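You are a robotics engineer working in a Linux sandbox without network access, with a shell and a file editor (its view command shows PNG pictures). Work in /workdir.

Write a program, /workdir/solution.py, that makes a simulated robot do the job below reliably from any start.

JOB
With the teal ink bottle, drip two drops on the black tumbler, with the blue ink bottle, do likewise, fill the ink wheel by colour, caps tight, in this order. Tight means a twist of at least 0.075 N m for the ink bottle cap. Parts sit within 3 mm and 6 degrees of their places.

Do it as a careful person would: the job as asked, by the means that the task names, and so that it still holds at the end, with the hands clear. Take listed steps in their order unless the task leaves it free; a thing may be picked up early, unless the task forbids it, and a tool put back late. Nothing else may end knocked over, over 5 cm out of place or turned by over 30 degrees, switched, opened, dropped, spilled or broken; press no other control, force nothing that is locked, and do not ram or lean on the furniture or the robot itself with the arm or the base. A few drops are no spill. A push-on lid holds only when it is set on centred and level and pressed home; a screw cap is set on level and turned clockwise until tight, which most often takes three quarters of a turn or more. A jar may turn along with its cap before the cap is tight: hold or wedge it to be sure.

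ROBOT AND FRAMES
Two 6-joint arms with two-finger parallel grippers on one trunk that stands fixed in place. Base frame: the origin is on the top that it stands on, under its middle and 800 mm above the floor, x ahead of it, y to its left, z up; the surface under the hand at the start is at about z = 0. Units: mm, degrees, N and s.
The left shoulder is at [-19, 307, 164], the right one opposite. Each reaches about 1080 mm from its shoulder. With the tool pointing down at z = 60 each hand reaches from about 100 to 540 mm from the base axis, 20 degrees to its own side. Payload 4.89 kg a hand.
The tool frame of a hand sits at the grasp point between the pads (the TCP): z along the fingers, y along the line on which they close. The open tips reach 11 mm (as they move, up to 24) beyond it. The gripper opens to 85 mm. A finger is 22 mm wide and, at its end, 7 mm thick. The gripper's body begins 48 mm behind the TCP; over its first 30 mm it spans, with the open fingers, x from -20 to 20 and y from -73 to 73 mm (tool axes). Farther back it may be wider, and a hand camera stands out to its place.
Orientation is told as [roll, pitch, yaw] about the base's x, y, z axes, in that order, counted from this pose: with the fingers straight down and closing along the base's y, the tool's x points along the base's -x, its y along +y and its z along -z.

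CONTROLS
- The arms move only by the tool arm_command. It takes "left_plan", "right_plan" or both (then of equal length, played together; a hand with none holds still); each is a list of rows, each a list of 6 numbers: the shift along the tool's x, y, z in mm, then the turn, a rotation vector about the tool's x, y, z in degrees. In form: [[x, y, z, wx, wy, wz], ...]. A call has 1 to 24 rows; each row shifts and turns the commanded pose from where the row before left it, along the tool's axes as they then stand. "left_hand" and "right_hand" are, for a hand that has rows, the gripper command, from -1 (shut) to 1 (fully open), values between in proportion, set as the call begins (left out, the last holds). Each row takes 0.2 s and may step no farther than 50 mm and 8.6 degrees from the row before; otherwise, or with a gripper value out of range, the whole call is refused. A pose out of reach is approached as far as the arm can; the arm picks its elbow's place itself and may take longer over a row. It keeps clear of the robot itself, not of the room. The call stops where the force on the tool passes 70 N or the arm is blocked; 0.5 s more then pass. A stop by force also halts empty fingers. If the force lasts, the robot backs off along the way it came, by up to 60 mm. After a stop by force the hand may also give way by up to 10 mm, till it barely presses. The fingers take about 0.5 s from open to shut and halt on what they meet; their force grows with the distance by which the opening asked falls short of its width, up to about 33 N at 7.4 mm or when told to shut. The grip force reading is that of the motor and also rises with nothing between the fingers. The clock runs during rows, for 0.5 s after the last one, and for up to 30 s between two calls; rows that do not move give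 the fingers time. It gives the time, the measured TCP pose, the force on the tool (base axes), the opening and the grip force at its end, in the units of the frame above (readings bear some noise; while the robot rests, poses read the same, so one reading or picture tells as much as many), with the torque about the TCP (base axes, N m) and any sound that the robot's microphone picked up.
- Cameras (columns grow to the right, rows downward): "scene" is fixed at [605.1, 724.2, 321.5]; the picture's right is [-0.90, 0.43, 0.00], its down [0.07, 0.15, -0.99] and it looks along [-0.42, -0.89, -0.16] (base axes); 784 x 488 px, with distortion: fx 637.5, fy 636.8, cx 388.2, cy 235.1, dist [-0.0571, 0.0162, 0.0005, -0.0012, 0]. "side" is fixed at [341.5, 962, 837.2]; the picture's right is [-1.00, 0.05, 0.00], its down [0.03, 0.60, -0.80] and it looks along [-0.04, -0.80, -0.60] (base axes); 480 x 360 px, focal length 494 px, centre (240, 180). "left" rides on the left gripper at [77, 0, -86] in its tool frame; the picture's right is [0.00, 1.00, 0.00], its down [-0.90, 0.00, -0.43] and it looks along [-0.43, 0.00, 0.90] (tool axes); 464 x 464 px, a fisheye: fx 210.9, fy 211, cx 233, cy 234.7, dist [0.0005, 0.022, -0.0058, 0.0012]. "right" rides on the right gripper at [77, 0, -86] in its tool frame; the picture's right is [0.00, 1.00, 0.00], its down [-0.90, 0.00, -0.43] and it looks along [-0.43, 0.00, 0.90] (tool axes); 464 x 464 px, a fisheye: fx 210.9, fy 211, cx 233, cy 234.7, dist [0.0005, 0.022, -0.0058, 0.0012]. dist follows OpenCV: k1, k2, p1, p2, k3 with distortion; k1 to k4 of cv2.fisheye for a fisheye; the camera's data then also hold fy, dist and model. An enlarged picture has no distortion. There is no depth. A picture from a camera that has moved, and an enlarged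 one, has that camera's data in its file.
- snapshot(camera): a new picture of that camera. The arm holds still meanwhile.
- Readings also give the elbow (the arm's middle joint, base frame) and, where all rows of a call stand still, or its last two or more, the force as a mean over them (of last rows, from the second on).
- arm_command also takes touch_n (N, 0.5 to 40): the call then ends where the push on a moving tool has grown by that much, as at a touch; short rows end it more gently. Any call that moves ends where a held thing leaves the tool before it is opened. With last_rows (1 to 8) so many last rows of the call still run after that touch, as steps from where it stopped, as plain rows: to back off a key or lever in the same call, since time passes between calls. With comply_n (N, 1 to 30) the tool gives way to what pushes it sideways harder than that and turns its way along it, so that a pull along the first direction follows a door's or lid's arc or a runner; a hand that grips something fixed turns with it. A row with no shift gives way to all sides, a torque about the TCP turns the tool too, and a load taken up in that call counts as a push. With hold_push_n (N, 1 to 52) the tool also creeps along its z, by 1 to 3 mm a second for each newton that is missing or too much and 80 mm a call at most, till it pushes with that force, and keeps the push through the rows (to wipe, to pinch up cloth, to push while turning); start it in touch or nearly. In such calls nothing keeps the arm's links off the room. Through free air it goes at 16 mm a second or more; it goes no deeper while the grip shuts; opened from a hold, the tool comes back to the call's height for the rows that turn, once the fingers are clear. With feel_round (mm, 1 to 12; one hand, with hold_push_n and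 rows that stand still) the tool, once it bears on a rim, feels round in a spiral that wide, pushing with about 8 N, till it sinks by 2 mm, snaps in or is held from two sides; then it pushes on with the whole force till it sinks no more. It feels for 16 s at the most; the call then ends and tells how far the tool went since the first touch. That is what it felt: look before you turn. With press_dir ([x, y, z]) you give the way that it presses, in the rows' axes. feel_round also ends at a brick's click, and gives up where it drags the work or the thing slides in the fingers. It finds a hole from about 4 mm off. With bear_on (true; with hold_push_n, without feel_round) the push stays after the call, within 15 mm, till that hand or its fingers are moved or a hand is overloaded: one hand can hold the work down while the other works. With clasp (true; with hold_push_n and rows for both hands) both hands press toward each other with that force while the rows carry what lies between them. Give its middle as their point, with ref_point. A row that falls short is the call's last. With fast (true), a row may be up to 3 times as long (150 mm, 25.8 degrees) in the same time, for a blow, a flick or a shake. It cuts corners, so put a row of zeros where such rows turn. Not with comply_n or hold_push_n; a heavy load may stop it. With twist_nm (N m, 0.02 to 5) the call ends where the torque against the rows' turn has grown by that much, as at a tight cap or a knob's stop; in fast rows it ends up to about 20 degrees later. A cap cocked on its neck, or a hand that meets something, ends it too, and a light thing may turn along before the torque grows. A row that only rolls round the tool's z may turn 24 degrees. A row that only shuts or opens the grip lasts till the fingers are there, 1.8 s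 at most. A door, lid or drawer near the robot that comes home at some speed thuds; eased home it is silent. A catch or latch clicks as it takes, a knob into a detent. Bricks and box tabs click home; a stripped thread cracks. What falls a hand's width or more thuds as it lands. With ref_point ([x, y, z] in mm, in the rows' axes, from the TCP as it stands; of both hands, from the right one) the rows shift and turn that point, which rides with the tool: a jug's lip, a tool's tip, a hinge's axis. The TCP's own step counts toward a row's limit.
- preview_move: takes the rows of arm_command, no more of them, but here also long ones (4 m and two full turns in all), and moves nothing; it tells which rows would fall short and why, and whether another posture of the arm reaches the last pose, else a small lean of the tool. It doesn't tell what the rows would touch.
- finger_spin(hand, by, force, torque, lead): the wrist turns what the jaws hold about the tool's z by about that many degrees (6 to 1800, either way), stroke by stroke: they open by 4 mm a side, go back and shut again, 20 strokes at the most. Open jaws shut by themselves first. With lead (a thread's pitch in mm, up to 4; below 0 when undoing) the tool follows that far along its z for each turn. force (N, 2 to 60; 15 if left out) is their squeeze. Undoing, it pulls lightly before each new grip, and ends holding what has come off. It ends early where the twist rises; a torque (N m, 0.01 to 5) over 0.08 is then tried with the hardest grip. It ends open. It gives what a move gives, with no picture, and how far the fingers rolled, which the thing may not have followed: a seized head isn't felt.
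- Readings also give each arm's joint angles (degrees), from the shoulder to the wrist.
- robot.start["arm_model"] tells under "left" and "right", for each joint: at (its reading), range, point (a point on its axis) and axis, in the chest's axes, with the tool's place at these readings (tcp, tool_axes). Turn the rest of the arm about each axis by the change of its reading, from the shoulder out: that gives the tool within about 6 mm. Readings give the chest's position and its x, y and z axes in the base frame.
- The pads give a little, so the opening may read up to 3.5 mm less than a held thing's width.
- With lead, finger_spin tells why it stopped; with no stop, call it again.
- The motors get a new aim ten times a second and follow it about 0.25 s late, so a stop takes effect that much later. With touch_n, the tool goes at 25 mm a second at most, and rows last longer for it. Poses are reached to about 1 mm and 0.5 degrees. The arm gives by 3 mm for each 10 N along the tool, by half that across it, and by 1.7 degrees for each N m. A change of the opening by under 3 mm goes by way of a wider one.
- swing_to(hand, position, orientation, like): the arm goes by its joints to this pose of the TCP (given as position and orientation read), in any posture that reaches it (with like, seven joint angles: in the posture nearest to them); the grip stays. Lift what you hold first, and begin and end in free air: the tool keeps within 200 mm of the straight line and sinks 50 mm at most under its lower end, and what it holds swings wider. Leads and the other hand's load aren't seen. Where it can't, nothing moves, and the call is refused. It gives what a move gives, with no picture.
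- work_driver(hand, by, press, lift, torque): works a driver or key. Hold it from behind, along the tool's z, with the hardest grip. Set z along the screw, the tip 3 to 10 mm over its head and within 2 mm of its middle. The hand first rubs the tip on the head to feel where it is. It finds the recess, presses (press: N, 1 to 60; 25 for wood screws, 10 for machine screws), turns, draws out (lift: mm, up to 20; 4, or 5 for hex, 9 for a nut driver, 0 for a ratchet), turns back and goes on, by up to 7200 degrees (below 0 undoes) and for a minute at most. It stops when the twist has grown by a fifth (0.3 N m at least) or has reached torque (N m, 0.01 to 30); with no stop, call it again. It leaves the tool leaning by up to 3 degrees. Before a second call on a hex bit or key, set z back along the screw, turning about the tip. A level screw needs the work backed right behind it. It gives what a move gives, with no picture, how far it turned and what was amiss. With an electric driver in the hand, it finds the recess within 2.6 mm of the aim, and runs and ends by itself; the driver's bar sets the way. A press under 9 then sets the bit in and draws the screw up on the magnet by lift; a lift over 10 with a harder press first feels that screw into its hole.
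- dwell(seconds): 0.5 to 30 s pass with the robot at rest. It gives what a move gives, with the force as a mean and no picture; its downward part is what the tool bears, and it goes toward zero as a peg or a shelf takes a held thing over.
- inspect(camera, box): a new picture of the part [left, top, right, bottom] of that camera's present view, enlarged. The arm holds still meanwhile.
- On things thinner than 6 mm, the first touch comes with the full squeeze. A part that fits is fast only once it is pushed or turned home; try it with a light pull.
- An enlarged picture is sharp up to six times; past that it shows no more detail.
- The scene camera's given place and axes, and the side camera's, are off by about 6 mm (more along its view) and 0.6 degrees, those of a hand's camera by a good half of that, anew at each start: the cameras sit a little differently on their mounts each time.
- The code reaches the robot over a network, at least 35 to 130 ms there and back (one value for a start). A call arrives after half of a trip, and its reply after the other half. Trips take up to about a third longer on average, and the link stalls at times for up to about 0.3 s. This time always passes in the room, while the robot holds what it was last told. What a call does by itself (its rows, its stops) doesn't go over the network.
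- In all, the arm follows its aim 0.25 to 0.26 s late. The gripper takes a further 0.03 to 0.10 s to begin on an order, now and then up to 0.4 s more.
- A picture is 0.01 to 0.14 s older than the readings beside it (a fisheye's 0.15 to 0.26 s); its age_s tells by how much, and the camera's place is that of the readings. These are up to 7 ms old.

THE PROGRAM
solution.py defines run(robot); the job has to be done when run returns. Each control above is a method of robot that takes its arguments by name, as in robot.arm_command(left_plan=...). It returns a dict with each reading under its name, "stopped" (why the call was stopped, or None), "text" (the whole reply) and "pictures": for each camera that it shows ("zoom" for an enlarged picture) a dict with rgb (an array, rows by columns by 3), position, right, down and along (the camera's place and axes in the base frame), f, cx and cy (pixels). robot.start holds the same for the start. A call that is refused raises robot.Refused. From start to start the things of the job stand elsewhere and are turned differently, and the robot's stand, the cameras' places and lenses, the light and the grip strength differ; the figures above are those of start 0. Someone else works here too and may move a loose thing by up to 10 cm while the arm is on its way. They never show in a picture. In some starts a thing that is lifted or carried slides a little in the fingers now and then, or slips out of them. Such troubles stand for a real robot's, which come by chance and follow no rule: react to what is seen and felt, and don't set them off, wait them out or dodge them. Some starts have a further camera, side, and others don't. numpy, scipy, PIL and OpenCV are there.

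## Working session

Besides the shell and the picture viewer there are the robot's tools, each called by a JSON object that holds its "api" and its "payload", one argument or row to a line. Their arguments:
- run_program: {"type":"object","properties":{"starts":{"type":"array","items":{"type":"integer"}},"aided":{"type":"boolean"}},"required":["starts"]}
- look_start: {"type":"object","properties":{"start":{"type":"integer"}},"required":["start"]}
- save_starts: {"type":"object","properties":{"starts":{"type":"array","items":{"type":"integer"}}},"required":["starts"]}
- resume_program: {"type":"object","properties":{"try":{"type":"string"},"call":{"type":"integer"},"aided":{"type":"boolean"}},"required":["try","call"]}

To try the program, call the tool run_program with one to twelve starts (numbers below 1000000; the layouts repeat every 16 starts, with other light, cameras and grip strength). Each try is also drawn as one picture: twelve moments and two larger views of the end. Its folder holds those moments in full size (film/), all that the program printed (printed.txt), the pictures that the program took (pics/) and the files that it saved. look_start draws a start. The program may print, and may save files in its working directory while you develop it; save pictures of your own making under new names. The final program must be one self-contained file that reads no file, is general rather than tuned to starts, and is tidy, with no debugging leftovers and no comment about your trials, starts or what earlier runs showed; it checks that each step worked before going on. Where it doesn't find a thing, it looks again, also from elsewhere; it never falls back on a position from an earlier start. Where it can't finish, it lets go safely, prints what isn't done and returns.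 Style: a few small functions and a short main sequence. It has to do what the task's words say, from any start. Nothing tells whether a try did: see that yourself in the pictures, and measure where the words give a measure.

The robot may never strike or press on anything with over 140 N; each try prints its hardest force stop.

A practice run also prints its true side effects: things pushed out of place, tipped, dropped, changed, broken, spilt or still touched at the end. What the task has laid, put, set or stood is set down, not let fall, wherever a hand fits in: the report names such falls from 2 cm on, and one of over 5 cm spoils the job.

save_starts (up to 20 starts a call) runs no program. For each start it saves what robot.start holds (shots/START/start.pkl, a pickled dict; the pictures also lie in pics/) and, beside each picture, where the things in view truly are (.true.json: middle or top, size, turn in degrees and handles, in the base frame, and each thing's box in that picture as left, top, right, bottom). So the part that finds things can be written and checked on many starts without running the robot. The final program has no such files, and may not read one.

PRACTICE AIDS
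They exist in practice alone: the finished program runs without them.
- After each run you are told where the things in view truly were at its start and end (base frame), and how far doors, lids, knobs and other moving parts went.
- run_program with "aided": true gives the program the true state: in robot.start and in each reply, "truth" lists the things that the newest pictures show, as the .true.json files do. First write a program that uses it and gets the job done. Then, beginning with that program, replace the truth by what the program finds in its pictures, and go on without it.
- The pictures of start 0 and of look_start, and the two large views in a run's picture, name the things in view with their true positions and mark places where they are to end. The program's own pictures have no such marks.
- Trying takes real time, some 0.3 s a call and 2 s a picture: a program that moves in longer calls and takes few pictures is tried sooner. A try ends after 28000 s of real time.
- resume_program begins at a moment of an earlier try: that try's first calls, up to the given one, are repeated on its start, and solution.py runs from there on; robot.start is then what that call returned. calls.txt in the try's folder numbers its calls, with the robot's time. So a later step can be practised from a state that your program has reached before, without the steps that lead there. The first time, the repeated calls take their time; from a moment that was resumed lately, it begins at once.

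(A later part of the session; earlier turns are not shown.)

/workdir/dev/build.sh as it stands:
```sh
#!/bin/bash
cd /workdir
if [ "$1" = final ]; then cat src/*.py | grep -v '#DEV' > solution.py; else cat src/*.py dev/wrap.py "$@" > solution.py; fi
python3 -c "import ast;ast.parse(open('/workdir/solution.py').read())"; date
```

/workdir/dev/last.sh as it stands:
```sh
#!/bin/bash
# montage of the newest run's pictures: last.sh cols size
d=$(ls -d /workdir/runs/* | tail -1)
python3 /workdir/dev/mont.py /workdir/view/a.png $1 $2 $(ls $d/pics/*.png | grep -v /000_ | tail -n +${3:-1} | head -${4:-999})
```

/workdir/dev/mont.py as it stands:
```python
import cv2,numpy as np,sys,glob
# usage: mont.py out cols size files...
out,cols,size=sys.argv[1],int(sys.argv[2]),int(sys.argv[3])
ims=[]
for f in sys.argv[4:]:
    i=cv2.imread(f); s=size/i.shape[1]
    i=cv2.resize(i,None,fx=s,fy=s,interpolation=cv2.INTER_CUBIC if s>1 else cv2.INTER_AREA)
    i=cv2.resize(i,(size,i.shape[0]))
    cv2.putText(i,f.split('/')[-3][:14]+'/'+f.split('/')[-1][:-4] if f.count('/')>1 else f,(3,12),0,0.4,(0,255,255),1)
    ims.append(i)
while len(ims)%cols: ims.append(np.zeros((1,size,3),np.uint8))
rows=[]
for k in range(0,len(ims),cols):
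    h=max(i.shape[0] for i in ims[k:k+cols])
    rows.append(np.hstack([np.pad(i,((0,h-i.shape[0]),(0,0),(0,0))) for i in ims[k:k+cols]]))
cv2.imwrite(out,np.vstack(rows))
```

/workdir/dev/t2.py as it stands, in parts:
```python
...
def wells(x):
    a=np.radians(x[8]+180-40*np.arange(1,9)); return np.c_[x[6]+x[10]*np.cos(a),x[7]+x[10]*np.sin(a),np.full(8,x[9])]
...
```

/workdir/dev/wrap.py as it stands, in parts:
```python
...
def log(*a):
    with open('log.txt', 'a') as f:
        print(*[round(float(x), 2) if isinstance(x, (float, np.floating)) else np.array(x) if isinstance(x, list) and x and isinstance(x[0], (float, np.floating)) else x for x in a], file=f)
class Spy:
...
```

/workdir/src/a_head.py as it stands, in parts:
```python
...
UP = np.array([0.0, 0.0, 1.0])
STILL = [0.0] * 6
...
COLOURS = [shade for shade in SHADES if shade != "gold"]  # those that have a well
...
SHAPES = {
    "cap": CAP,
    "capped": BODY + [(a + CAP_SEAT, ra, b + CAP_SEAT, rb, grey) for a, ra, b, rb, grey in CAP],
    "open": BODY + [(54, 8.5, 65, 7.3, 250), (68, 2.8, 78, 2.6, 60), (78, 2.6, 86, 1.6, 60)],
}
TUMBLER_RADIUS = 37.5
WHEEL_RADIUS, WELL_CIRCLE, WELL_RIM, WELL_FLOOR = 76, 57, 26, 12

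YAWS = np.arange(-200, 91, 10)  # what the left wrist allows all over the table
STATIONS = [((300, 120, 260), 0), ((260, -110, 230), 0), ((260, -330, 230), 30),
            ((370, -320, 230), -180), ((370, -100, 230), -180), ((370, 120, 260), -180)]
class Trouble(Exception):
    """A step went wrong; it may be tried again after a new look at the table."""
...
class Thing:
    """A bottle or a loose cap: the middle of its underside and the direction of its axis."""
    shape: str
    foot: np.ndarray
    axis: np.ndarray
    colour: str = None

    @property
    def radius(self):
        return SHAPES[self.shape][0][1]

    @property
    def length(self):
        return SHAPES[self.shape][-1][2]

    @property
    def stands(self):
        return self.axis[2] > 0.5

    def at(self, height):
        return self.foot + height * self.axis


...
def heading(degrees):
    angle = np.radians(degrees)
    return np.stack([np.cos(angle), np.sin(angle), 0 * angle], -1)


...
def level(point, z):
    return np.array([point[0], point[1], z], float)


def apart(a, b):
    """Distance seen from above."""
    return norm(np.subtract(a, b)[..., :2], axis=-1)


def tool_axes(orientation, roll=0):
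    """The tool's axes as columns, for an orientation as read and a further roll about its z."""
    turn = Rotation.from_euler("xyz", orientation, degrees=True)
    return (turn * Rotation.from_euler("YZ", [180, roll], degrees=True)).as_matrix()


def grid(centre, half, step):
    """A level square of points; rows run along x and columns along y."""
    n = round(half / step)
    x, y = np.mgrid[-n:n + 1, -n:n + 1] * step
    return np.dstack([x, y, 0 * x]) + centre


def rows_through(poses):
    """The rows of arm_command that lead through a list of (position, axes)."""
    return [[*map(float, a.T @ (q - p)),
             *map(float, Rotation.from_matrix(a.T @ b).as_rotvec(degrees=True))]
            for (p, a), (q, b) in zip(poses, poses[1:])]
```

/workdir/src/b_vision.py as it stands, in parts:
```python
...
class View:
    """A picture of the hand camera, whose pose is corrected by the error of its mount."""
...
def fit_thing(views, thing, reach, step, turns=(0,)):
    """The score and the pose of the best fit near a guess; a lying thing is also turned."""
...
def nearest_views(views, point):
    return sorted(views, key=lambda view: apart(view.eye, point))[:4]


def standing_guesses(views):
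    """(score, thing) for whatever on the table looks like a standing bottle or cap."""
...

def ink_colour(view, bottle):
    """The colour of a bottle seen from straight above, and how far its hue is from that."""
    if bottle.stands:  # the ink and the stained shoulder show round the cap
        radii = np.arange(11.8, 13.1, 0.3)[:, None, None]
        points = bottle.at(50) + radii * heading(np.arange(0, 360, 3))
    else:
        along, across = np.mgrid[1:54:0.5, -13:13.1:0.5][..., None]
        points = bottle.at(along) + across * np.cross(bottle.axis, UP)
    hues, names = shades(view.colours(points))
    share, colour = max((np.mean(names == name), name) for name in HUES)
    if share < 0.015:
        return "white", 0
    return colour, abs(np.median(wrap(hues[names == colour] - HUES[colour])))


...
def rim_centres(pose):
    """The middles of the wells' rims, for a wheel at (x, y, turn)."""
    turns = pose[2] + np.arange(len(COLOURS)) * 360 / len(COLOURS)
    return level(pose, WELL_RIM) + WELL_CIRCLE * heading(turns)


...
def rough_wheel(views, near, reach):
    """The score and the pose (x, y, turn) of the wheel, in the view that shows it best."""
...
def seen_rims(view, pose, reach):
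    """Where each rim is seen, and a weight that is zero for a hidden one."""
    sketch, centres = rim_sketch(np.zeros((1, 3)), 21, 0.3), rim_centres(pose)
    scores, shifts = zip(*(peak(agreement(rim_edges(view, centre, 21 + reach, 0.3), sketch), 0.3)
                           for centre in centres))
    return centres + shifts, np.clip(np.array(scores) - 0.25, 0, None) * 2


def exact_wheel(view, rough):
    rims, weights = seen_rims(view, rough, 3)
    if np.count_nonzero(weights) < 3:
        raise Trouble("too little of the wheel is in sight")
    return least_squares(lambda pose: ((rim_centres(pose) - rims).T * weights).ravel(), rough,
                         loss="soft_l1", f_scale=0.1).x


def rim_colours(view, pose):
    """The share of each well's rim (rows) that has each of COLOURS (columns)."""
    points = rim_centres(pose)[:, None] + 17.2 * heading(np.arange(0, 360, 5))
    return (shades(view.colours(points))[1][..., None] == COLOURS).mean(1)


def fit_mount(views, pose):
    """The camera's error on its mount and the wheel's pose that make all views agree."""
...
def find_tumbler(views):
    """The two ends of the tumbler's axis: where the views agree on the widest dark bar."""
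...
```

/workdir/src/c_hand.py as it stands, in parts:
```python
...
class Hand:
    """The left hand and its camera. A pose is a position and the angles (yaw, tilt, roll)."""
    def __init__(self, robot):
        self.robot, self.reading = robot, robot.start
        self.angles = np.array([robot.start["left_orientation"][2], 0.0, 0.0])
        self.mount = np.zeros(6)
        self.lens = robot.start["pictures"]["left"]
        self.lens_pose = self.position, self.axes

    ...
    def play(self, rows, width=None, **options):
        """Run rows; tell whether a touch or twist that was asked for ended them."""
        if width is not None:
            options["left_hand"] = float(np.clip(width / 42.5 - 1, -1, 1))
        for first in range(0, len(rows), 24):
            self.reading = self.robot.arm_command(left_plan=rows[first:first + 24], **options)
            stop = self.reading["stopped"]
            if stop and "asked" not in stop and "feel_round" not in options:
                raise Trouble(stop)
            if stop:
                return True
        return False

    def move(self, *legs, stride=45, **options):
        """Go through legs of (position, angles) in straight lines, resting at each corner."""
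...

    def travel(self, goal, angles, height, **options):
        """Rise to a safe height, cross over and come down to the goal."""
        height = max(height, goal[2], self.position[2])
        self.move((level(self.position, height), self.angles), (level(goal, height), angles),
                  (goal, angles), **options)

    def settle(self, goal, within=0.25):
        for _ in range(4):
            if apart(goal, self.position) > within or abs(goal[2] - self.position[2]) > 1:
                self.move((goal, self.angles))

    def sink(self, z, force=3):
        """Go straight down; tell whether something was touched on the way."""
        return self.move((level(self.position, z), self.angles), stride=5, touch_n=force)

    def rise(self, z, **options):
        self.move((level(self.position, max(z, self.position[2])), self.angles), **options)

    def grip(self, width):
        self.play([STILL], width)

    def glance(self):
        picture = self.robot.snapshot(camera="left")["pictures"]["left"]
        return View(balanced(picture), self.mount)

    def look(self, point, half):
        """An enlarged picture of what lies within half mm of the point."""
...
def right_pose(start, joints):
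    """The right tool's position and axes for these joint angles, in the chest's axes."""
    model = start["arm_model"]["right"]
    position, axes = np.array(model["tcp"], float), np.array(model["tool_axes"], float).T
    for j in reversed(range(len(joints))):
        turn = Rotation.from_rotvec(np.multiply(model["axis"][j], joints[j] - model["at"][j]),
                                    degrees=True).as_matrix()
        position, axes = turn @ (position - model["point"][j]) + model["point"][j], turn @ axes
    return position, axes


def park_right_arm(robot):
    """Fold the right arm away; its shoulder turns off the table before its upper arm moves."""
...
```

```bash
cd /workdir && python3 - <<'E'
import re
p='src/a_head.py'; s=open(p).read()
s=s.replace('''YAWS = np.arange(-200, 91, 10)''','''# The hand as balls (x, y, z, radius) in its tool frame: fingers, body, wrist and camera.
HAND = np.array([(0, side * y, z, radius) for side in (-1, 1)
                 for y, z, radius in ((20, 8, 11), (26, -18, 15), (40, -45, 18), (45, -70, 20))]
                + [(0, 0, 0, 18), (0, 0, -110, 42), (0, 0, -175, 45), (0, 0, -242, 60),
                   (77, 0, -86, 28)])
CAMERA_OFFSET = 77
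CARRY = 190  # at this height of the tool a held bottle clears the others
YAWS = np.arange(-200, 91, 10)''')
s=s.replace('''    def at(self, height):
        return self.foot + height * self.axis
''','''    @property
    def balls(self):
        return np.array([[*self.at(height), radius] for part in SHAPES[self.shape]
                         for height, radius in (part[:2], part[2:4])])

    def at(self, height):
        return self.foot + height * self.axis

    def overlaps(self, other):
        return apart(self.balls[:, None], other.balls).min() < 20
''')
open(p,'w').write(s)
p='src/b_vision.py'; s=open(p).read()
s=s.replace('''def ink_colour(view, bottle):''','''def merit(guess):
    """By how much a guess beats the scores that clutter gets."""
    score, thing = guess
    if thing.shape == "cap":
        return score - (0.58 if thing.stands else 0.65)
    return score - (0.42 if thing.stands else 0.53)


def distinct(guesses):
    kept = []
    for guess in sorted(guesses, key=merit, reverse=True):
        if not any(guess[1].overlaps(thing) for _, thing in kept):
            kept.append(guess)
    return kept


def find_things(views, wheel):
    """The bottles and caps on the table; what is no good standing thing may be a lying one."""
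    guesses = distinct(guess for guess in standing_guesses(views)
                       if apart(guess[1].foot, wheel) > WHEEL_RADIUS)
    for _, hint in [guess for guess in guesses if merit(guess) < 0.05][:8]:
        for shape in SHAPES:
            lying = Thing(shape, hint.foot, heading(0))
            lying.foot = level(lying.at(-lying.length / 2), lying.radius)
            guesses.append(fit_thing(nearest_views(views, hint.foot), lying, lying.length / 2,
                                     1.25, range(0, 360, 15)))
    for g in distinct(guesses)[:15]: log("guess", merit(g), g[1].shape, g[1].foot, g[1].axis)  #DEV
    return [guess[1] for guess in distinct(guesses) if merit(guess) > 0]


def ink_colour(view, bottle):''')
open(p,'w').write(s)
p='src/c_hand.py'; s=open(p).read()
s=s.replace('''    def travel(self, goal, angles, height, **options):
        """Rise to a safe height, cross over and come down to the goal."""
        height = max(height, goal[2], self.position[2])
        self.move((level(self.position, height), self.angles), (level(goal, height), angles),
                  (goal, angles), **options)

    def settle(self, goal, within=0.25):
        for _ in range(4):
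            if apart(goal, self.position) > within or abs(goal[2] - self.position[2]) > 1:
                self.move((goal, self.angles))

    def sink(self, z, force=3):
        """Go straight down; tell whether something was touched on the way."""
        return self.move((level(self.position, z), self.angles), stride=5, touch_n=force)

    def rise(self, z, **options):
        self.move((level(self.position, max(z, self.position[2])), self.angles), **options)
''','''    def travel(self, goal, angles, height=CARRY, **options):
        """Rise to a safe height, cross over and come down to the goal."""
        legs = [(level(goal, max(height, goal[2])), angles)]
        if self.position[2] < height - 3:
            legs.insert(0, (level(self.position, height), self.angles))
        if goal[2] < height:
            legs.append((goal, angles))
        self.move(*legs, **options)

    def shift(self, goal, stride=25, **options):
        """Go straight to the goal without turning."""
        count = int(norm(goal - self.position) / stride) + 2
        poses = [(point, self.axes) for point in np.linspace(self.position, goal, count)]
        return self.play(rows_through(poses) + [STILL], **options)

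    def settle(self, goal):
        for _ in range(3):
            if apart(goal, self.position) > 0.4 or abs(goal[2] - self.position[2]) > 2:
                self.shift(goal)

    def sink(self, z, force=3):
        """Go straight down; tell whether something was touched on the way."""
        return self.shift(level(self.position, z), stride=5, touch_n=force)

    def rise(self, z=CARRY):
        if self.position[2] < z - 3:
            self.shift(level(self.position, z))
''')
open(p,'w').write(s)
E
cat > src/d_bench.py <<'E'


# ---------------------------------------------------------------- the table

class Bench:
    """What is known of the table, and of the work done on it."""

    def __init__(self, start):
        bases = [start["arm_model"][side]["point"][0] for side in ("left", "right")]
        self.fixtures = [[0, 0, 1000, 50]] + [[x, y, 160, 80] for x, y, _ in bases]
        self.things, self.seated, self.drops = [], {}, {}
        self.wheel = self.wells = self.tumbler = None

    def bottle(self, colour):
        bottles = [thing for thing in self.things if thing.colour == colour]
        if not bottles:
            raise Trouble(f"the {colour} bottle is not in sight")
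        return min(bottles, key=lambda bottle: bottle.doubt)

    def well(self, colour):
        return level(rim_centres(self.wheel)[self.wells[COLOURS.index(colour)]], WELL_FLOOR)

    def room(self, pose, but=None):
        """The least gap between the hand and anything under or beside it."""
        position, (yaw, tilt, roll) = pose
        parts = position + HAND[:, :3] @ tool_axes([0, tilt, yaw], roll).T
        others = [thing.balls for thing in [*self.things, *self.seated.values()] if thing is not but]
        balls = np.vstack([self.fixtures, [[x, y, 8, 19] for x, y, _ in rim_centres(self.wheel)],
                           *others])
        above = np.clip(parts[:, 2:] - balls[:, 2], 0, None)
        return np.min(np.hypot(apart(parts[:, None], balls[:, :3]), above) - HAND[:, 3:] - balls[:, 3])

    def roomiest(self, poses, but=None):
        """The first of the poses that has ample room, or else the one that has most."""
        return max(poses, key=lambda pose: min(self.room(pose, but), 10))

    def free_spot(self, *grasps):
        """A place before the tumbler's free end with room for each grasp (offset, angles)."""
        middle = level(self.tumbler[0], 0) + [-20, -77, 0]
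        spots = sorted(grid(middle, 60, 10).reshape(-1, 3), key=partial(apart, middle))
        return max(spots, key=lambda spot: min(10, *(self.room((spot + offset, angles))
                                                     for offset, angles in grasps)))


def hover(hand, point, yaw):
    """Bring the camera straight above the point."""
    hand.travel(level(point, CARRY + 10) + CAMERA_OFFSET * heading(yaw), (yaw, 0, 0))


def calibrate(hand, bench):
    """Learn how the camera sits on the hand by looking at the wheel from all sides."""
    views = []
    for yaw, offset in ((-180, (0, 60, 160)), (-90, (-60, 0, 240)), (0, (0, 60, 160)),
                        (90, (-60, 0, 160))):
        hand.travel(level(bench.wheel, 0) + offset, (yaw, 0, 0), 160 if views else CARRY)
        views.append(hand.look(level(bench.wheel, WELL_RIM), 95))
    hand.mount, bench.wheel = fit_mount(views, bench.wheel)
    shares = rim_colours(View(views[-1].picture, hand.mount), bench.wheel)
    bench.wells = linear_sum_assignment(shares.T, maximize=True)[1]


def locate_wheel(hand, bench, yaw):
    """Find the wheel's pose anew from above, and return that view."""
    hover(hand, bench.wheel, yaw)
    view = hand.look(level(bench.wheel, WELL_RIM), 105)
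    score, rough = rough_wheel([view], bench.wheel, 24)
    if score < 0.15:
        raise Trouble("the wheel is not where it was")
    pose = exact_wheel(view, rough)
    shares = rim_colours(view, pose)
    notches = np.argmax([np.roll(shares, -n, 0)[bench.wells].trace() for n in range(len(shares))])
    bench.wheel = pose + [0, 0, notches * 360 / len(shares)]
    log("wheel", score, bench.wheel, seen_rims(view, pose, 3)[1])  #DEV
    return view


def read_colours(hand, bench, known):
    """Look down on each bottle, but for those that still stand where they were known to."""
    for thing in sorted(bench.things, key=lambda thing: -thing.foot[1]):
        twins = [old for old in known if old.shape == thing.shape and old.colour
                 and norm(old.balls - thing.balls, axis=1).max() < 6]
        if twins:
            thing.colour, thing.doubt = twins[0].colour, twins[0].doubt
        elif thing.shape != "cap":
            _, (yaw, _, _) = bench.roomiest(
                (level(thing.at(40), CARRY) + CAMERA_OFFSET * heading(yaw), (yaw, 0, 0))
                for yaw in (90, 45, 0))
            hover(hand, thing.at(40), yaw)
            view = hand.look(thing.at(45), 30 if thing.stands else 65)
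            score, seen = fit_thing([view], thing, 6, 0.4, [0] if thing.stands else range(-10, 11, 2))
            thing.colour, thing.doubt = ink_colour(view, seen)
            log("colour", thing.foot, score, seen.foot, thing.colour, thing.doubt)  #DEV


def survey(hand, bench, known=()):
    """Look the whole table over from two sides."""
    views = []
    for position, yaw in STATIONS:
        hand.travel(np.array(position), (yaw, 0, 0), width=85)
        views.append(hand.glance())
    score, bench.wheel = rough_wheel(views, np.array([350, -150, 0]), 350)
    log("survey wheel", score, bench.wheel)  #DEV
    if score < 0.15:
        raise Trouble("the wheel is not in sight")
    if bench.tumbler is None:
        calibrate(hand, bench)
        views = [View(view.picture, hand.mount) for view in views]
        near, far = bench.tumbler = sorted(find_tumbler(views), key=partial(apart, bench.wheel))
        bench.fixtures += [[*point, TUMBLER_RADIUS] for point in np.linspace(near, far, 10)[1:]]
        log("tumbler", near, far)  #DEV
    bench.things = find_things(views, bench.wheel)
    read_colours(hand, bench, known)
E
sed -i 's/^    colour: str = None$/    colour: str = None\n    doubt: float = 0  # how far the hue seen is from that of the colour/' src/a_head.py
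cat > src/e_handling.py <<'E'


# ---------------------------------------------------------------- taking and setting down

def locate(hand, thing):
    """Find the thing anew, from close above it."""
    view = hand.look(thing.at(thing.length / 2), 55 if thing.stands else 70)
    score, seen = fit_thing([view], thing, 12, 0.4, [0] if thing.stands else range(-16, 17, 2))
    log("locate", thing.shape, thing.colour, score, thing.foot, seen.foot, seen.axis)  #DEV
    if score < 0.38:
        raise Trouble("a thing is not where it was")
    thing.foot, thing.axis = seen.foot, seen.axis


def take(hand, bench, thing, grasp, opening=0):
    """Come down on the thing from above and shut the fingers to this opening."""
    top = thing.balls[:, 2].max() + (0 if thing.stands else thing.radius)
    hand.settle(level(grasp, top + 28))
    if hand.sink(grasp[2], 5) and hand.position[2] > grasp[2] + 4:
        raise Trouble("something is in the way of the fingers")
    hand.grip(opening)
    if hand.width < 13 or hand.reading["left_grip_force"] < 2:
        raise Trouble("the fingers have missed")
    hand.holding = hand.width
    bench.things.remove(thing)


def pick(hand, bench, thing):
    """Take a standing thing by its top and lift it. Tell how far its foot is under the tool."""
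    if not thing.stands:
        stand_up(hand, bench, thing)
    height = GRIP_HEIGHT[thing.shape]
    yaws = sorted(YAWS, key=lambda yaw: abs(yaw - hand.angles[0]))
    _, angles = bench.roomiest([(thing.at(height), (yaw, 0, 0)) for yaw in yaws], but=thing)
    hand.travel(thing.at(135), angles, width=35)
    locate(hand, thing)
    take(hand, bench, thing, thing.at(height))
    height = hand.position[2]
    hand.rise()
    return height


def release(hand, play=10):
    hand.holding = None
    hand.grip(hand.width + play)
    hand.rise()


def set_down(hand, bench, thing, foot, axis, grasp):
    """Set the held thing on the table; the grasp is the hand's (offset from the foot, angles)."""
    goal = foot + grasp[0]
    hand.travel(goal + 25 * UP, grasp[1])
    if not hand.sink(goal[2] - 6):
        raise Trouble("the thing has not come to rest on the table")
    release(hand, 16)
    thing.foot, thing.axis = foot, axis
    bench.things.append(thing)
E
python3 - <<'E'
p='/workdir/src/a_head.py'; s=open(p).read()
s=s.replace('''TUMBLER_RADIUS = 37.5''','''GRIP_HEIGHT = {"cap": 26, "capped": 79, "open": 79}  # of the tool, in a grasp from above
TUMBLER_RADIUS = 37.5''')
open(p,'w').write(s)
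p='/workdir/src/c_hand.py'; s=open(p).read()
s=s.replace('''        self.mount = np.zeros(6)
''','''        self.holding = None  # the width of what is held
        self.mount = np.zeros(6)
''')
s=s.replace('''            if stop:
                return True''','''            if self.holding and self.width < self.holding - 3:
                raise Trouble("a thing has slipped in the fingers")
            if stop:
                return True''')
open(p,'w').write(s)
E
cat > dev/e23.py <<'E'
def truth_bench(robot, hand):
    bench = Bench(robot.start)
    hand.travel(np.array([300,-200,300.]),(0,0,0)); hand.glance()
    for t in robot.truth:
        if t['name'].endswith('ink bottle') and t['tilt']<10:
            c=t['name'].split()[0]
            bench.things.append(Thing('open' if c in('teal','blue') else 'capped', level(t['centre'],0), UP, c))
        if t['name']=='ink bottle cap' and t['centre'][2]<20 and t['tilt']<10: bench.things.append(Thing('cap', level(t['centre'],0), UP))
        if 'wheel' in t['name']: log(t)
    ty=[t for t in robot.start['truth']+robot.truth if t['name']=='black tumbler'][0]['centre'][1]
    bench.wheel=np.array([416,ty-335,20.])
    near,far=bench.tumbler=np.array([[350,ty-112,96.],[350,ty+120,96]])
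    bench.fixtures += [[*point, TUMBLER_RADIUS] for point in np.linspace(near, far, 10)[1:]]
    return bench
def locate(hand,thing): pass
def run(robot):
    robot=Spy(robot)
    hand=Hand(robot)
    hand.travel(np.array([400,0,300.]),(0,0,0),300)
    park_right_arm(robot)
    bench=truth_bench(robot,hand)
    for colour in ('teal','blue'):
        b=bench.bottle(colour)
        h=pick(hand,bench,b)
        SIDE=(np.array([5,0,32.]),(0,70,0))
        spot=bench.free_spot(SIDE); log('spot',spot,bench.room((spot+SIDE[0],SIDE[1])))
        set_down(hand,bench,b,spot,UP,(h*UP,(0,0,0)))
        hand.travel(level(spot+SIDE[0],120),SIDE[1],width=45)
        hand.settle(level(spot+SIDE[0],115)); hand.sink(32,5)
        if colour=='teal':
            for w in (26.6,26.2,25.8,25.4,25.0):
                hand.grip(34); hand.grip(w)
            for w in (25.2,24.9,24.6):
                hand.grip(34); hand.grip(25.8); hand.grip(w)
            hand.grip(34)
        hand.grip(25.8)
        hand.rise(150)
        hand.glance()
        y=bench.tumbler[0][1]+(50 if colour=='teal' else 110)
        goal=np.array([315,y,206.])
        hand.travel(goal+60*UP,(0,70,0),230)
        hand.move((goal+60*UP,(0,70,168)),(goal,(0,70,168)))
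        P=np.array([355,y+6,133.])
        hand.look(P,45)
        for w in (24.5,24.0,23.2,21.8):
            hand.play([STILL]*4,w); hand.look(P,45)
        hand.glance()
        hand.move((goal+60*UP,(0,70,168)),(goal+60*UP,(0,70,0)))
        hand.glance()
        bench.things.remove(b)
        spot=spot+[-60*(colour=='teal'),0,0]
        hand.travel(level(spot,230),SIDE[1])
        set_down(hand,bench,b,spot,UP,SIDE)
E
dev/build.sh dev/e23.py
```

```text
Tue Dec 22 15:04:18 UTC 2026
```

{"api": "run_program", "payload": {
  "starts": [18],
  "aided": true
}}

```text
start 18: the program ran to its end; ended at 155 s after 106 calls; force stops 0; side effects: none; picture: runs/021_start18/film.png
truly, at the start (base frame, mm): teal ink bottle middle [223.0, -201.0, 43.0], turned -82.0 degrees; black tumbler middle [350.0, 135.0, 96.0], turned 0.0 degrees; blue ink bottle middle [211.0, -258.0, 43.0], turned -70.0 degrees; red ink bottle middle [275.0, -173.0, 43.0], turned 78.0 degrees; orange ink bottle middle [363.0, -347.0, 43.0], turned -89.0 degrees; yellow ink bottle middle [297.0, -229.0, 43.0], turned -81.0 degrees; green ink bottle middle [283.0, -277.0, 43.0], turned -88.0 degrees; purple ink bottle middle [184.0, -313.0, 43.0], turned -62.0 degrees; pink ink bottle middle [234.0, -380.0, 43.0], turned 95.0 degrees; white ink bottle middle [187.0, -99.0, 43.0], turned -85.0 degrees; ink bottle cap middle [180.0, -166.0, 17.0], turned -101.0 degrees; ink bottle cap middle [162.0, -233.0, 17.0], turned -90.0 degrees; ink bottle cap middle [299.0, -397.0, 73.0], turned -106.0 degrees; ink bottle cap middle [363.0, -347.0, 73.0], turned -89.0 degrees; ink bottle cap middle [234.0, -380.0, 73.0], turned 95.0 degrees; ink bottle cap middle [283.0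, -277.0, 73.0], turned -88.0 degrees
truly, at the end (base frame, mm): teal ink bottle middle [269.0, -61.0, 43.0], turned -81.0 degrees; black tumbler middle [350.0, 135.0, 96.0], turned 180.0 degrees; blue ink bottle middle [331.0, -53.0, 43.0], turned -71.0 degrees; red ink bottle middle [275.0, -173.0, 43.0], turned 78.0 degrees; orange ink bottle middle [363.0, -347.0, 43.0], turned -89.0 degrees; yellow ink bottle middle [297.0, -229.0, 43.0], turned -81.0 degrees; green ink bottle middle [283.0, -277.0, 43.0], turned -88.0 degrees; purple ink bottle middle [184.0, -313.0, 43.0], turned -62.0 degrees; pink ink bottle middle [234.0, -380.0, 43.0], turned 95.0 degrees; white ink bottle middle [187.0, -99.0, 43.0], turned -85.0 degrees; ink bottle cap middle [180.0, -166.0, 17.0], turned -101.0 degrees; ink bottle cap middle [162.0, -233.0, 17.0], turned -90.0 degrees; ink bottle cap middle [275.0, -173.0, 73.0], turned 78.0 degrees; ink bottle cap middle [187.0, -99.0, 73.0], turned -85.0 degrees; ink bottle cap middle [297.0, -229.0, 73.0], turned -81.0 degrees; parchment sheet middle [362.0, 79.0, 1.0], its own corners [[194.0, 258.0, 0.0], [226.0, -125.0, 5.0], [529.0, -97.0, 15.0], [498.0, 284.0, 0.0]], 100% lying open
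truly, parts that move: drive socket turns from 0 (shut) to 360 (open) degrees: 2030.6 at the start, 2030.6 to 2316.1 on the way, 2316.1 at the end
```

```bash
cd /workdir; cut -c1-190 runs/021_start18/log.txt | tail -n +6 | head -72; dev/last.sh 5 300 2
```

```text
  #6 snapshot
  #7 arm_c plan=7 hand=35.0 t 15.5 [ 221.5 -200.4  135.1] [0.  0.1 0. ] F [ 0.3 -0.9  0. ] M -0.04 w 35.0 g 0.0 q7 63.4  
  #8 arm_c plan=2 t 16.4 [ 222.7 -200.4  114.1] [0.1 0.1 0. ] F [-0.5 -0.3 -0.6] M 0.0 w 35.0 g 0.0 q7 63.2  
  #9 arm_c plan=2 t 17.4 [ 223.9 -201.3  114.2] [0.  0.1 0. ] F [-0.3  0.2 -1. ] M 0.01 w 35.0 g 0.0 q7 63.2  
  #10 arm_c plan=2 t 18.3 [ 222.7 -201.2  113.3] [0.  0.1 0. ] F [ 0.8 -0.3  0.2] M -0.03 w 35.0 g 0.1 q7 63.3  
  #11 arm_c plan=8 touch_n=5 t 20.5 [ 224.  -200.9   79.3] [0.  0.1 0. ] F [ 0.3 -0.8 -0.3] M 0.0 w 35.0 g 0.0 q7 63.2  
  #12 arm_c plan=1 hand=0.0 t 21.4 [ 223.9 -200.9   79.5] [0.  0.1 0. ] F [ 0.2 -0.1  0.2] M 0.0 w 15.0 g 26.8 q7 63.2  
  #13 arm_c plan=6 t 23.2 [ 223.4 -200.4  189.5] [0.  0.1 0. ] F [-0.3 -0.1 -0.5] M 0.02 w 15.0 g 26.9 q7 63.2  
spot [330. -54.   0.] 12.95
  #14 arm_c plan=9 t 25.6 [330.  -54.7 104.2] [0. 0. 0.] F [-0.9 -0.1 -0.3] M 0.02 w 15.0 g 26.7 q7 46.2  
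  #15 arm_c plan=8 touch_n=3 t 27.7 [330.4 -54.7  79.7] [0.  0.1 0. ] F [-0.4  0.7  1.2] M 0.0 w 15.0 g 26.4 q7 46.2 STOP stopped in row 8 (left hand): the force on the tool changed by as mu
  #16 arm_c plan=1 hand=31.0 t 28.6 [330.4 -54.7  79.7] [0.  0.1 0. ] F [-0.7 -0.2 -0.3] M 0.02 w 31.6 g 0.1 q7 46.2  
  #17 arm_c plan=6 t 30.4 [329.6 -54.9 190.3] [0.  0.1 0. ] F [-0.4  0.  -0.2] M 0.01 w 31.6 g 0.0 q7 46.2  
  #18 arm_c plan=14 hand=45.0 t 33.7 [335.7 -53.6 119.2] [ 0.1 69.8  0.3] F [ 0.  -0.5 -0.1] M 0.02 w 45.6 g 0.0 q7 12.3  
  #19 arm_c plan=2 t 34.7 [334.4 -54.  115. ] [ 0.1 69.8  0.4] F [-1.   0.4 -0.2] M 0.01 w 45.6 g 0.0 q7 12.4  
  #20 arm_c plan=2 t 35.6 [335.6 -54.1 115.1] [ 0.1 69.8  0.4] F [0.5 0.  0.7] M 0.02 w 45.6 g 0.0 q7 12.4  
  #21 arm_c plan=2 t 36.6 [334.3 -54.1 115.1] [ 0.1 69.8  0.4] F [0.5 0.9 0.5] M -0.01 w 45.6 g 0.2 q7 12.4  
  #22 arm_c plan=18 touch_n=5 t 40.7 [334.5 -54.1  32.1] [ 0.1 69.8  0.3] F [-0.5 -0.5  0.1] M 0.0 w 45.6 g 0.0 q7 12.4  
  #23 arm_c plan=1 hand=34.0 t 41.7 [334.5 -54.1  32.1] [ 0.1 69.8  0.3] F [-0.2 -0.5 -0.3] M 0.0 w 34.4 g 0.0 q7 12.4  
  #24 arm_c plan=1 hand=26.6 t 42.6 [334.5 -54.1  32. ] [ 0.1 69.7  0.3] F [-0.4 -0.2  0.1] M -0.02 w 27.6 g 2.1 q7 12.4  
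  #25 arm_c plan=1 hand=34.0 t 43.6 [334.6 -54.1  32. ] [ 0.1 69.7  0.3] F [-0.7  1.1  0.7] M 0.02 w 34.3 g 0.1 q7 12.4  
  #26 arm_c plan=1 hand=26.2 t 44.7 [334.6 -54.1  31.9] [ 0.  69.7  0.3] F [0.3 0.3 0.1] M 0.02 w 27.6 g 1.7 q7 12.4  
  #27 arm_c plan=1 hand=34.0 t 45.7 [334.6 -54.1  31.9] [ 0.  69.7  0.3] F [0.1 0.  0. ] M 0.01 w 34.4 g 0.0 q7 12.4  
  #28 arm_c plan=1 hand=25.8 t 47.3 [334.6 -54.1  32.2] [ 0.  69.7  0.3] F [0.1 0.  1.1] M -0.02 w 27.5 g 3.2 q7 12.4  
  #29 arm_c plan=1 hand=34.0 t 48.3 [334.6 -54.1  32.2] [ 0.  69.7  0.3] F [ 0.6 -0.4  0.5] M -0.03 w 34.1 g 0.1 q7 12.4  
  #30 arm_c plan=1 hand=25.4 t 49.2 [334.6 -54.1  32.1] [ 0.  69.7  0.3] F [-0.4 -1.  -0.1] M -0.03 w 27.6 g 4.8 q7 12.4  
  #31 arm_c plan=1 hand=34.0 t 50.2 [334.7 -54.1  32.1] [ 0.  69.7  0.3] F [-0.1 -0.1  0.1] M 0.03 w 34.2 g 0.0 q7 12.4  
  #32 arm_c plan=1 hand=25.0 t 51.1 [334.7 -54.1  32.1] [ 0.  69.7  0.2] F [-0.3 -0.4 -0.5] M -0.01 w 27.8 g 5.7 q7 12.4  
  #33 arm_c plan=1 hand=34.0 t 52.1 [334.7 -54.1  32. ] [-0.1 69.7  0.2] F [-0.9 -0.1  0.1] M -0.04 w 34.1 g 0.1 q7 12.4  
  #34 arm_c plan=1 hand=25.8 t 53.0 [334.7 -54.2  32. ] [-0.1 69.7  0.2] F [-0.1  0.5  0. ] M -0.02 w 27.4 g 3.5 q7 12.4  
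  #35 arm_c plan=1 hand=25.2 t 54.0 [334.7 -54.2  31.9] [-0.1 69.7 -0.3] F [-0.7 -0.9  0.4] M 0.04 w 27.4 g 6.9 q7 12.2  
  #36 arm_c plan=1 hand=34.0 t 54.9 [334.8 -54.2  31.9] [-0.1 69.7 -0.3] F [0.5 0.8 0.7] M 0.0 w 34.1 g 0.1 q7 12.2  
  #37 arm_c plan=1 hand=25.8 t 55.9 [334.8 -54.2  31.9] [-0.1 69.7  0.2] F [-0.3 -0.1  0.2] M -0.01 w 27.6 g 3.0 q7 12.4  
  #38 arm_c plan=1 hand=24.9 t 56.8 [334.7 -54.2  31.9] [-0.1 69.7 -0.3] F [ 1.  -0.6  0.8] M -0.02 w 27.6 g 7.0 q7 12.2  
  #39 arm_c plan=1 hand=34.0 t 57.8 [334.6 -54.2  32.3] [-0.1 69.8  0. ] F [ 0.2 -0.3  0.8] M -0.01 w 34.0 g 0.0 q7 12.3  
  #40 arm_c plan=1 hand=25.8 t 58.7 [334.7 -54.2  32.2] [-0.1 69.8  0. ] F [-0.3  0.   0.1] M 0.02 w 27.5 g 3.1 q7 12.3  
  #41 arm_c plan=1 hand=24.6 t 59.6 [334.6 -54.3  32.2] [-0.1 69.8  0. ] F [-0.2  0.   0. ] M -0.02 w 27.5 g 7.5 q7 12.3  
  #42 arm_c plan=1 hand=34.0 t 60.6 [334.7 -54.3  32.1] [-0.1 69.8  0. ] F [-0.4  0.   0.1] M -0.02 w 33.7 g 0.0 q7 12.3  
  #43 arm_c plan=1 hand=25.8 t 61.5 [334.7 -54.3  32.1] [-0.1 69.8  0. ] F [ 0.3 -0.1  0.4] M 0.05 w 27.4 g 3.5 q7 12.3  
  #44 arm_c plan=6 t 63.3 [335.  -53.9 150.4] [-0.1 69.7  0. ] F [ 0.9  0.4 -0.7] M 0.02 w 27.4 g 3.6 q7 12.3  
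  #45 snapshot
  #46 arm_c plan=7 t 65.3 [314.8  72.6 266.5] [-0.3 70.3 -0.1] F [ 0.9 -0.5 -0.2] M -0.02 w 27.4 g 3.0 q7 8.0  
  #47 arm_c plan=24 t 70.7 [314.8  72.7 265.4] [ -30.3  -66.4 -147.9] F [-0.6  0.1  0.6] M 0.0 w 27.4 g 3.1 q7 -159.5  
  #48 arm_c plan=3 t 71.9 [315.8  73.  204.8] [ -30.5  -66.4 -147.7] F [-0.4  0.2 -1.3] M 0.0 w 27.4 g 3.7 q7 -159.4  
  #49 inspect
  #50 arm_c plan=4 hand=24.5 t 73.5 [315.8  73.  204.7] [ -30.5  -66.4 -147.8] F [ 0.   0.5 -0.5] M 0.01 w 27.4 g 6.7 q7 -159.4  
  #51 inspect
  #52 arm_c plan=4 hand=24.0 t 74.9 [315.8  73.  204.7] [ -30.5  -66.4 -147.8] F [-0.2  0.3 -0.7] M 0.01 w 27.4 g 8.4 q7 -159.4  
  #53 inspect
  #54 arm_c plan=4 hand=23.2 t 76.3 [315.8  73.  204.6] [ -30.4  -66.4 -147.8] F [0.  0.  0.1] M 0.03 w 27.4 g 10.2 q7 -159.4  
  #55 inspect
  #56 arm_c plan=4 hand=21.8 t 77.7 [315.8  73.  204.6] [ -30.4  -66.4 -147.8] F [ 0.6  0.6 -0.5] M 0.02 w 27.4 g 15.2 q7 -159.4  
  #57 inspect
  #58 snapshot
  #59 arm_c plan=24 t 83.2 [314.5  72.6 266.9] [-35.2  65.3 -38. ] F [ 0.6 -0.6 -0.6] M -0.02 w 27.4 g 16.3 q7 -6.8  
  #60 arm_c plan=3 t 84.3 [314.2  73.4 266.6] [-1.5 70.  -1.3] F [-0.8  0.  -1.1] M 0.02 w 27.4 g 15.7 q7 7.7  
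  #61 snapshot
  #62 arm_c plan=5 t 85.9 [270.5 -55.6 228.8] [ 0.6 70.1  0.4] F [-0.6  0.3  0.6] M 0.01 w 27.4 g 15.5 q7 13.7  
  #63 arm_c plan=6 t 87.7 [275.4 -54.1  58.7] [ 0.5 69.9  0.7] F [0.2 0.9 0.6] M -0.01 w 27.4 g 15.4 q7 13.8  
  #64 arm_c plan=8 touch_n=3 t 89.7 [274.8 -53.2  31.7] [ 0.5 69.9  0.7] F [0.7 0.4 1.6] M -0.02 w 27.4 g 15.1 q7 13.8 STOP stopped in row 8 (left hand): the force on the tool changed by as 
  #65 arm_c plan=1 hand=43.4 t 90.7 [274.8 -53.2  31.6] [ 0.5 69.9  0.7] F [-0.6  0.  -0.3] M -0.01 w 43.6 g 0.1 q7 13.8  
  #66 arm_c plan=8 t 92.8 [274.3 -53.  191. ] [ 0.5 69.9  0.7] F [-0.3 -0.3  0. ] M 0.03 w 43.6 g 0.0 q7 13.8  
  #67 arm_c plan=14 hand=35.0 t 96.2 [ 210.9 -258.2  135.1] [ 0.2  0.1 -0.2] F [-0.6 -1.   0.4] M 0.0 w 35.5 g 0.1 q7 66.1  
  #68 arm_c plan=2 t 97.2 [ 211.2 -257.4  114.1] [ 0.2  0.1 -0.2] F [ 0.5  0.8 -0.4] M 0.01 w 35.5 g 0.1 q7 66.1  
  #69 arm_c plan=2 t 98.1 [ 211.4 -258.9  113.7] [ 0.2  0.1 -0.2] F [-0.6 -0.4  0.2] M -0.01 w 35.5 g 0.1 q7 66.1  
  #70 arm_c plan=2 t 99.1 [ 211.4 -258.9  113.8] [ 0.2  0.1 -0.2] F [-0.1  0.4 -1. ] M -0.01 w 35.5 g 0.1 q7 66.1  
  #71 arm_c plan=8 touch_n=5 t 101.2 [ 210.6 -258.2   79. ] [ 0.2  0.1 -0.2] F [-0.1  0.8 -0.5] M -0.03 w 35.5 g 0.1 q7 66.1  
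  #72 arm_c plan=1 hand=0.0 t 102.2 [ 210.6 -258.3   79.1] [ 0.1  0.1 -0.2] F [ 0.8 -0.9 -0.3] M -0.01 w 15.0 g 26.7 q7 66.1  
  #73 arm_c plan=6 t 103.9 [ 210.3 -257.1  191.2] [ 0.2  0.1 -0.2] F [-1.1 -0.1 -0.1] M -0.01 w 15.0 g 26.5 q7 66.1  
spot [330. -54.   0.] 12.95
  #74 arm_c plan=10 t 106.5 [330.2 -54.2 103.1] [-0.2  0.   0.3] F [-0.1  0.3  0.1] M 0.01 w 15.0 g 26.9 q7 46.4  
  #75 arm_c plan=8 touch_n=3 t 108.6 [330.2 -54.7  79.1] [-0.2  0.   0.3] F [1.  0.7 0.8] M 0.0 w 15.0 g 26.9 q7 46.4 STOP stopped in row 7 (left hand): the force on the tool changed by as m
```

View /workdir/view/a.png

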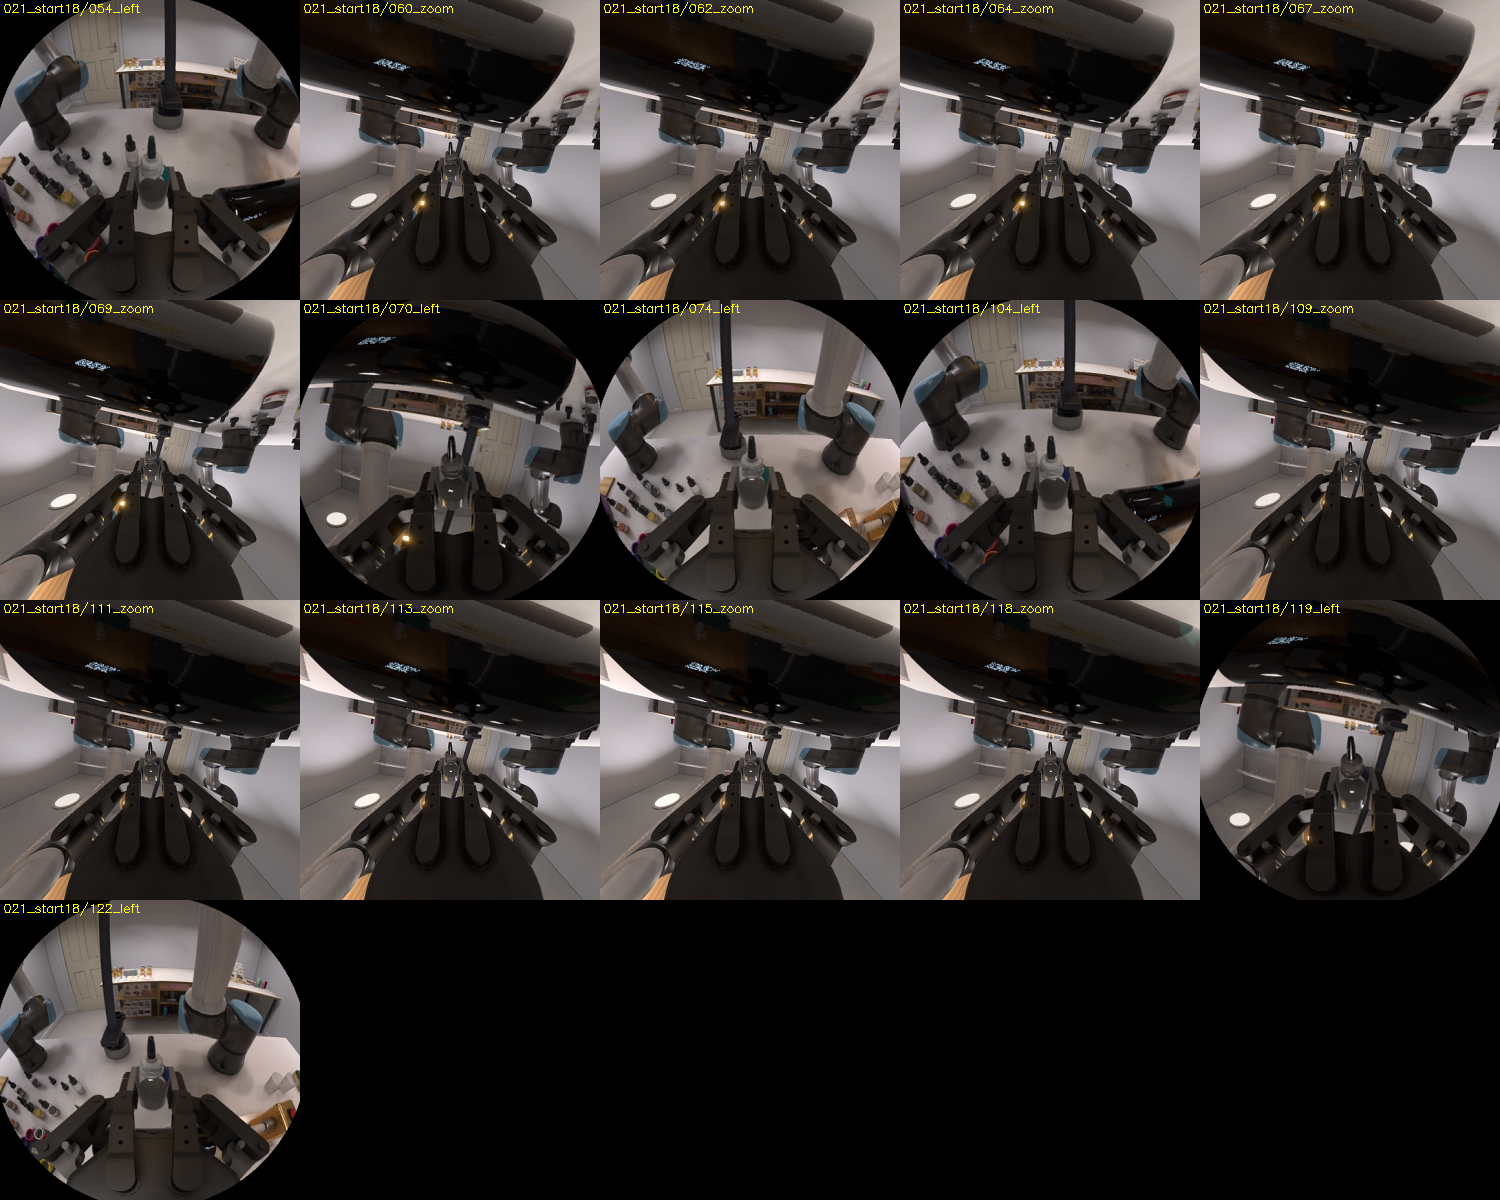

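```bash
cd /workdir && python3 - <<'E'
import cv2,numpy as np
d='runs/021_start18/pics/'
ims=[]
for n,box in (('067_zoom',(0,0,1,.55)),('069_zoom',(0,0,1,.55)),('070_left',(0,0,1,.55)),('104_left',(.7,.6,1,.765)),('118_zoom',(0,0,1,.55)),('119_left',(0,0,1,.55))):
    i=cv2.imread(d+n+'.png'); h,w=i.shape[:2]; print(i.shape)
    i=i[int(box[1]*h):int(box[3]*h),int(box[0]*w):int(box[2]*w)]
    i=cv2.resize(i,(750,412),interpolation=cv2.INTER_CUBIC)
    ims.append(np.clip(i*3.,0,255).astype('uint8'))
cv2.imwrite('view/a.png',np.vstack([np.hstack(ims[k:k+2]) for k in (0,2,4)]))
E
cut -c1-190 runs/021_start18/log.txt | tail -n 24 | head -18
```

```text
(464, 464, 3)
(464, 464, 3)
(464, 464, 3)
(464, 464, 3)
(464, 464, 3)
(464, 464, 3)
  #83 arm_c plan=1 hand=25.8 t 122.7 [334.8 -53.6  32. ] [ 0.7 70.   0.7] F [0.  0.2 0.9] M -0.01 w 28.3 g 4.4 q7 12.4  
  #84 arm_c plan=6 t 124.4 [333.8 -51.9 150.8] [ 0.8 69.9  0.7] F [ 0.2 -0.1 -0.3] M 0.02 w 28.3 g 4.3 q7 12.4  
  #85 snapshot
  #86 arm_c plan=9 t 126.8 [315.9 132.6 266. ] [-0.8 69.9 -0.6] F [-0.3  0.2 -0.4] M 0.01 w 28.3 g 4.5 q7 5.7  
  #87 arm_c plan=24 t 132.2 [315.8 132.7 264.6] [ -30.7  -67.  -147.3] F [ 0.3  0.2 -0.4] M 0.01 w 28.3 g 4.3 q7 -161.9  
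  #88 arm_c plan=3 t 133.3 [315.3 132.6 203.8] [ -31.   -67.  -147.1] F [-0.2  0.7  0. ] M 0.0 w 28.3 g 4.6 q7 -161.9  
  #89 inspect
  #90 arm_c plan=4 hand=24.5 t 134.9 [315.3 132.6 203.7] [ -30.9  -66.9 -147.2] F [0.3 0.5 0.1] M -0.02 w 28.3 g 7.5 q7 -161.9  
  #91 inspect
  #92 arm_c plan=4 hand=24.0 t 136.3 [315.3 132.6 203.7] [ -30.9  -66.9 -147.2] F [ 0.7 -0.3  0.3] M -0.01 w 28.3 g 10.6 q7 -161.9  
  #93 inspect
  #94 arm_c plan=4 hand=23.2 t 137.8 [315.3 132.6 203.6] [ -30.9  -66.9 -147.2] F [ 0.2  0.4 -0.5] M 0.0 w 28.3 g 12.6 q7 -161.9  
  #95 inspect
  #96 arm_c plan=4 hand=21.8 t 139.2 [315.3 132.6 203.5] [ -30.9  -66.9 -147.2] F [-0.1  0.  -0.4] M 0.01 w 28.3 g 16.3 q7 -161.9  
  #97 inspect
  #98 snapshot
  #99 arm_c plan=24 t 144.7 [315.3 133.6 266.8] [-34.7  65.1 -37.4] F [0.1 0.1 0.7] M 0.01 w 28.3 g 15.4 q7 -8.8  
  #100 arm_c plan=3 t 145.8 [315.2 133.5 266.7] [-0.9 69.8 -1.2] F [ 0.9  0.  -0.6] M -0.01 w 28.3 g 15.4 q7 5.6  
```

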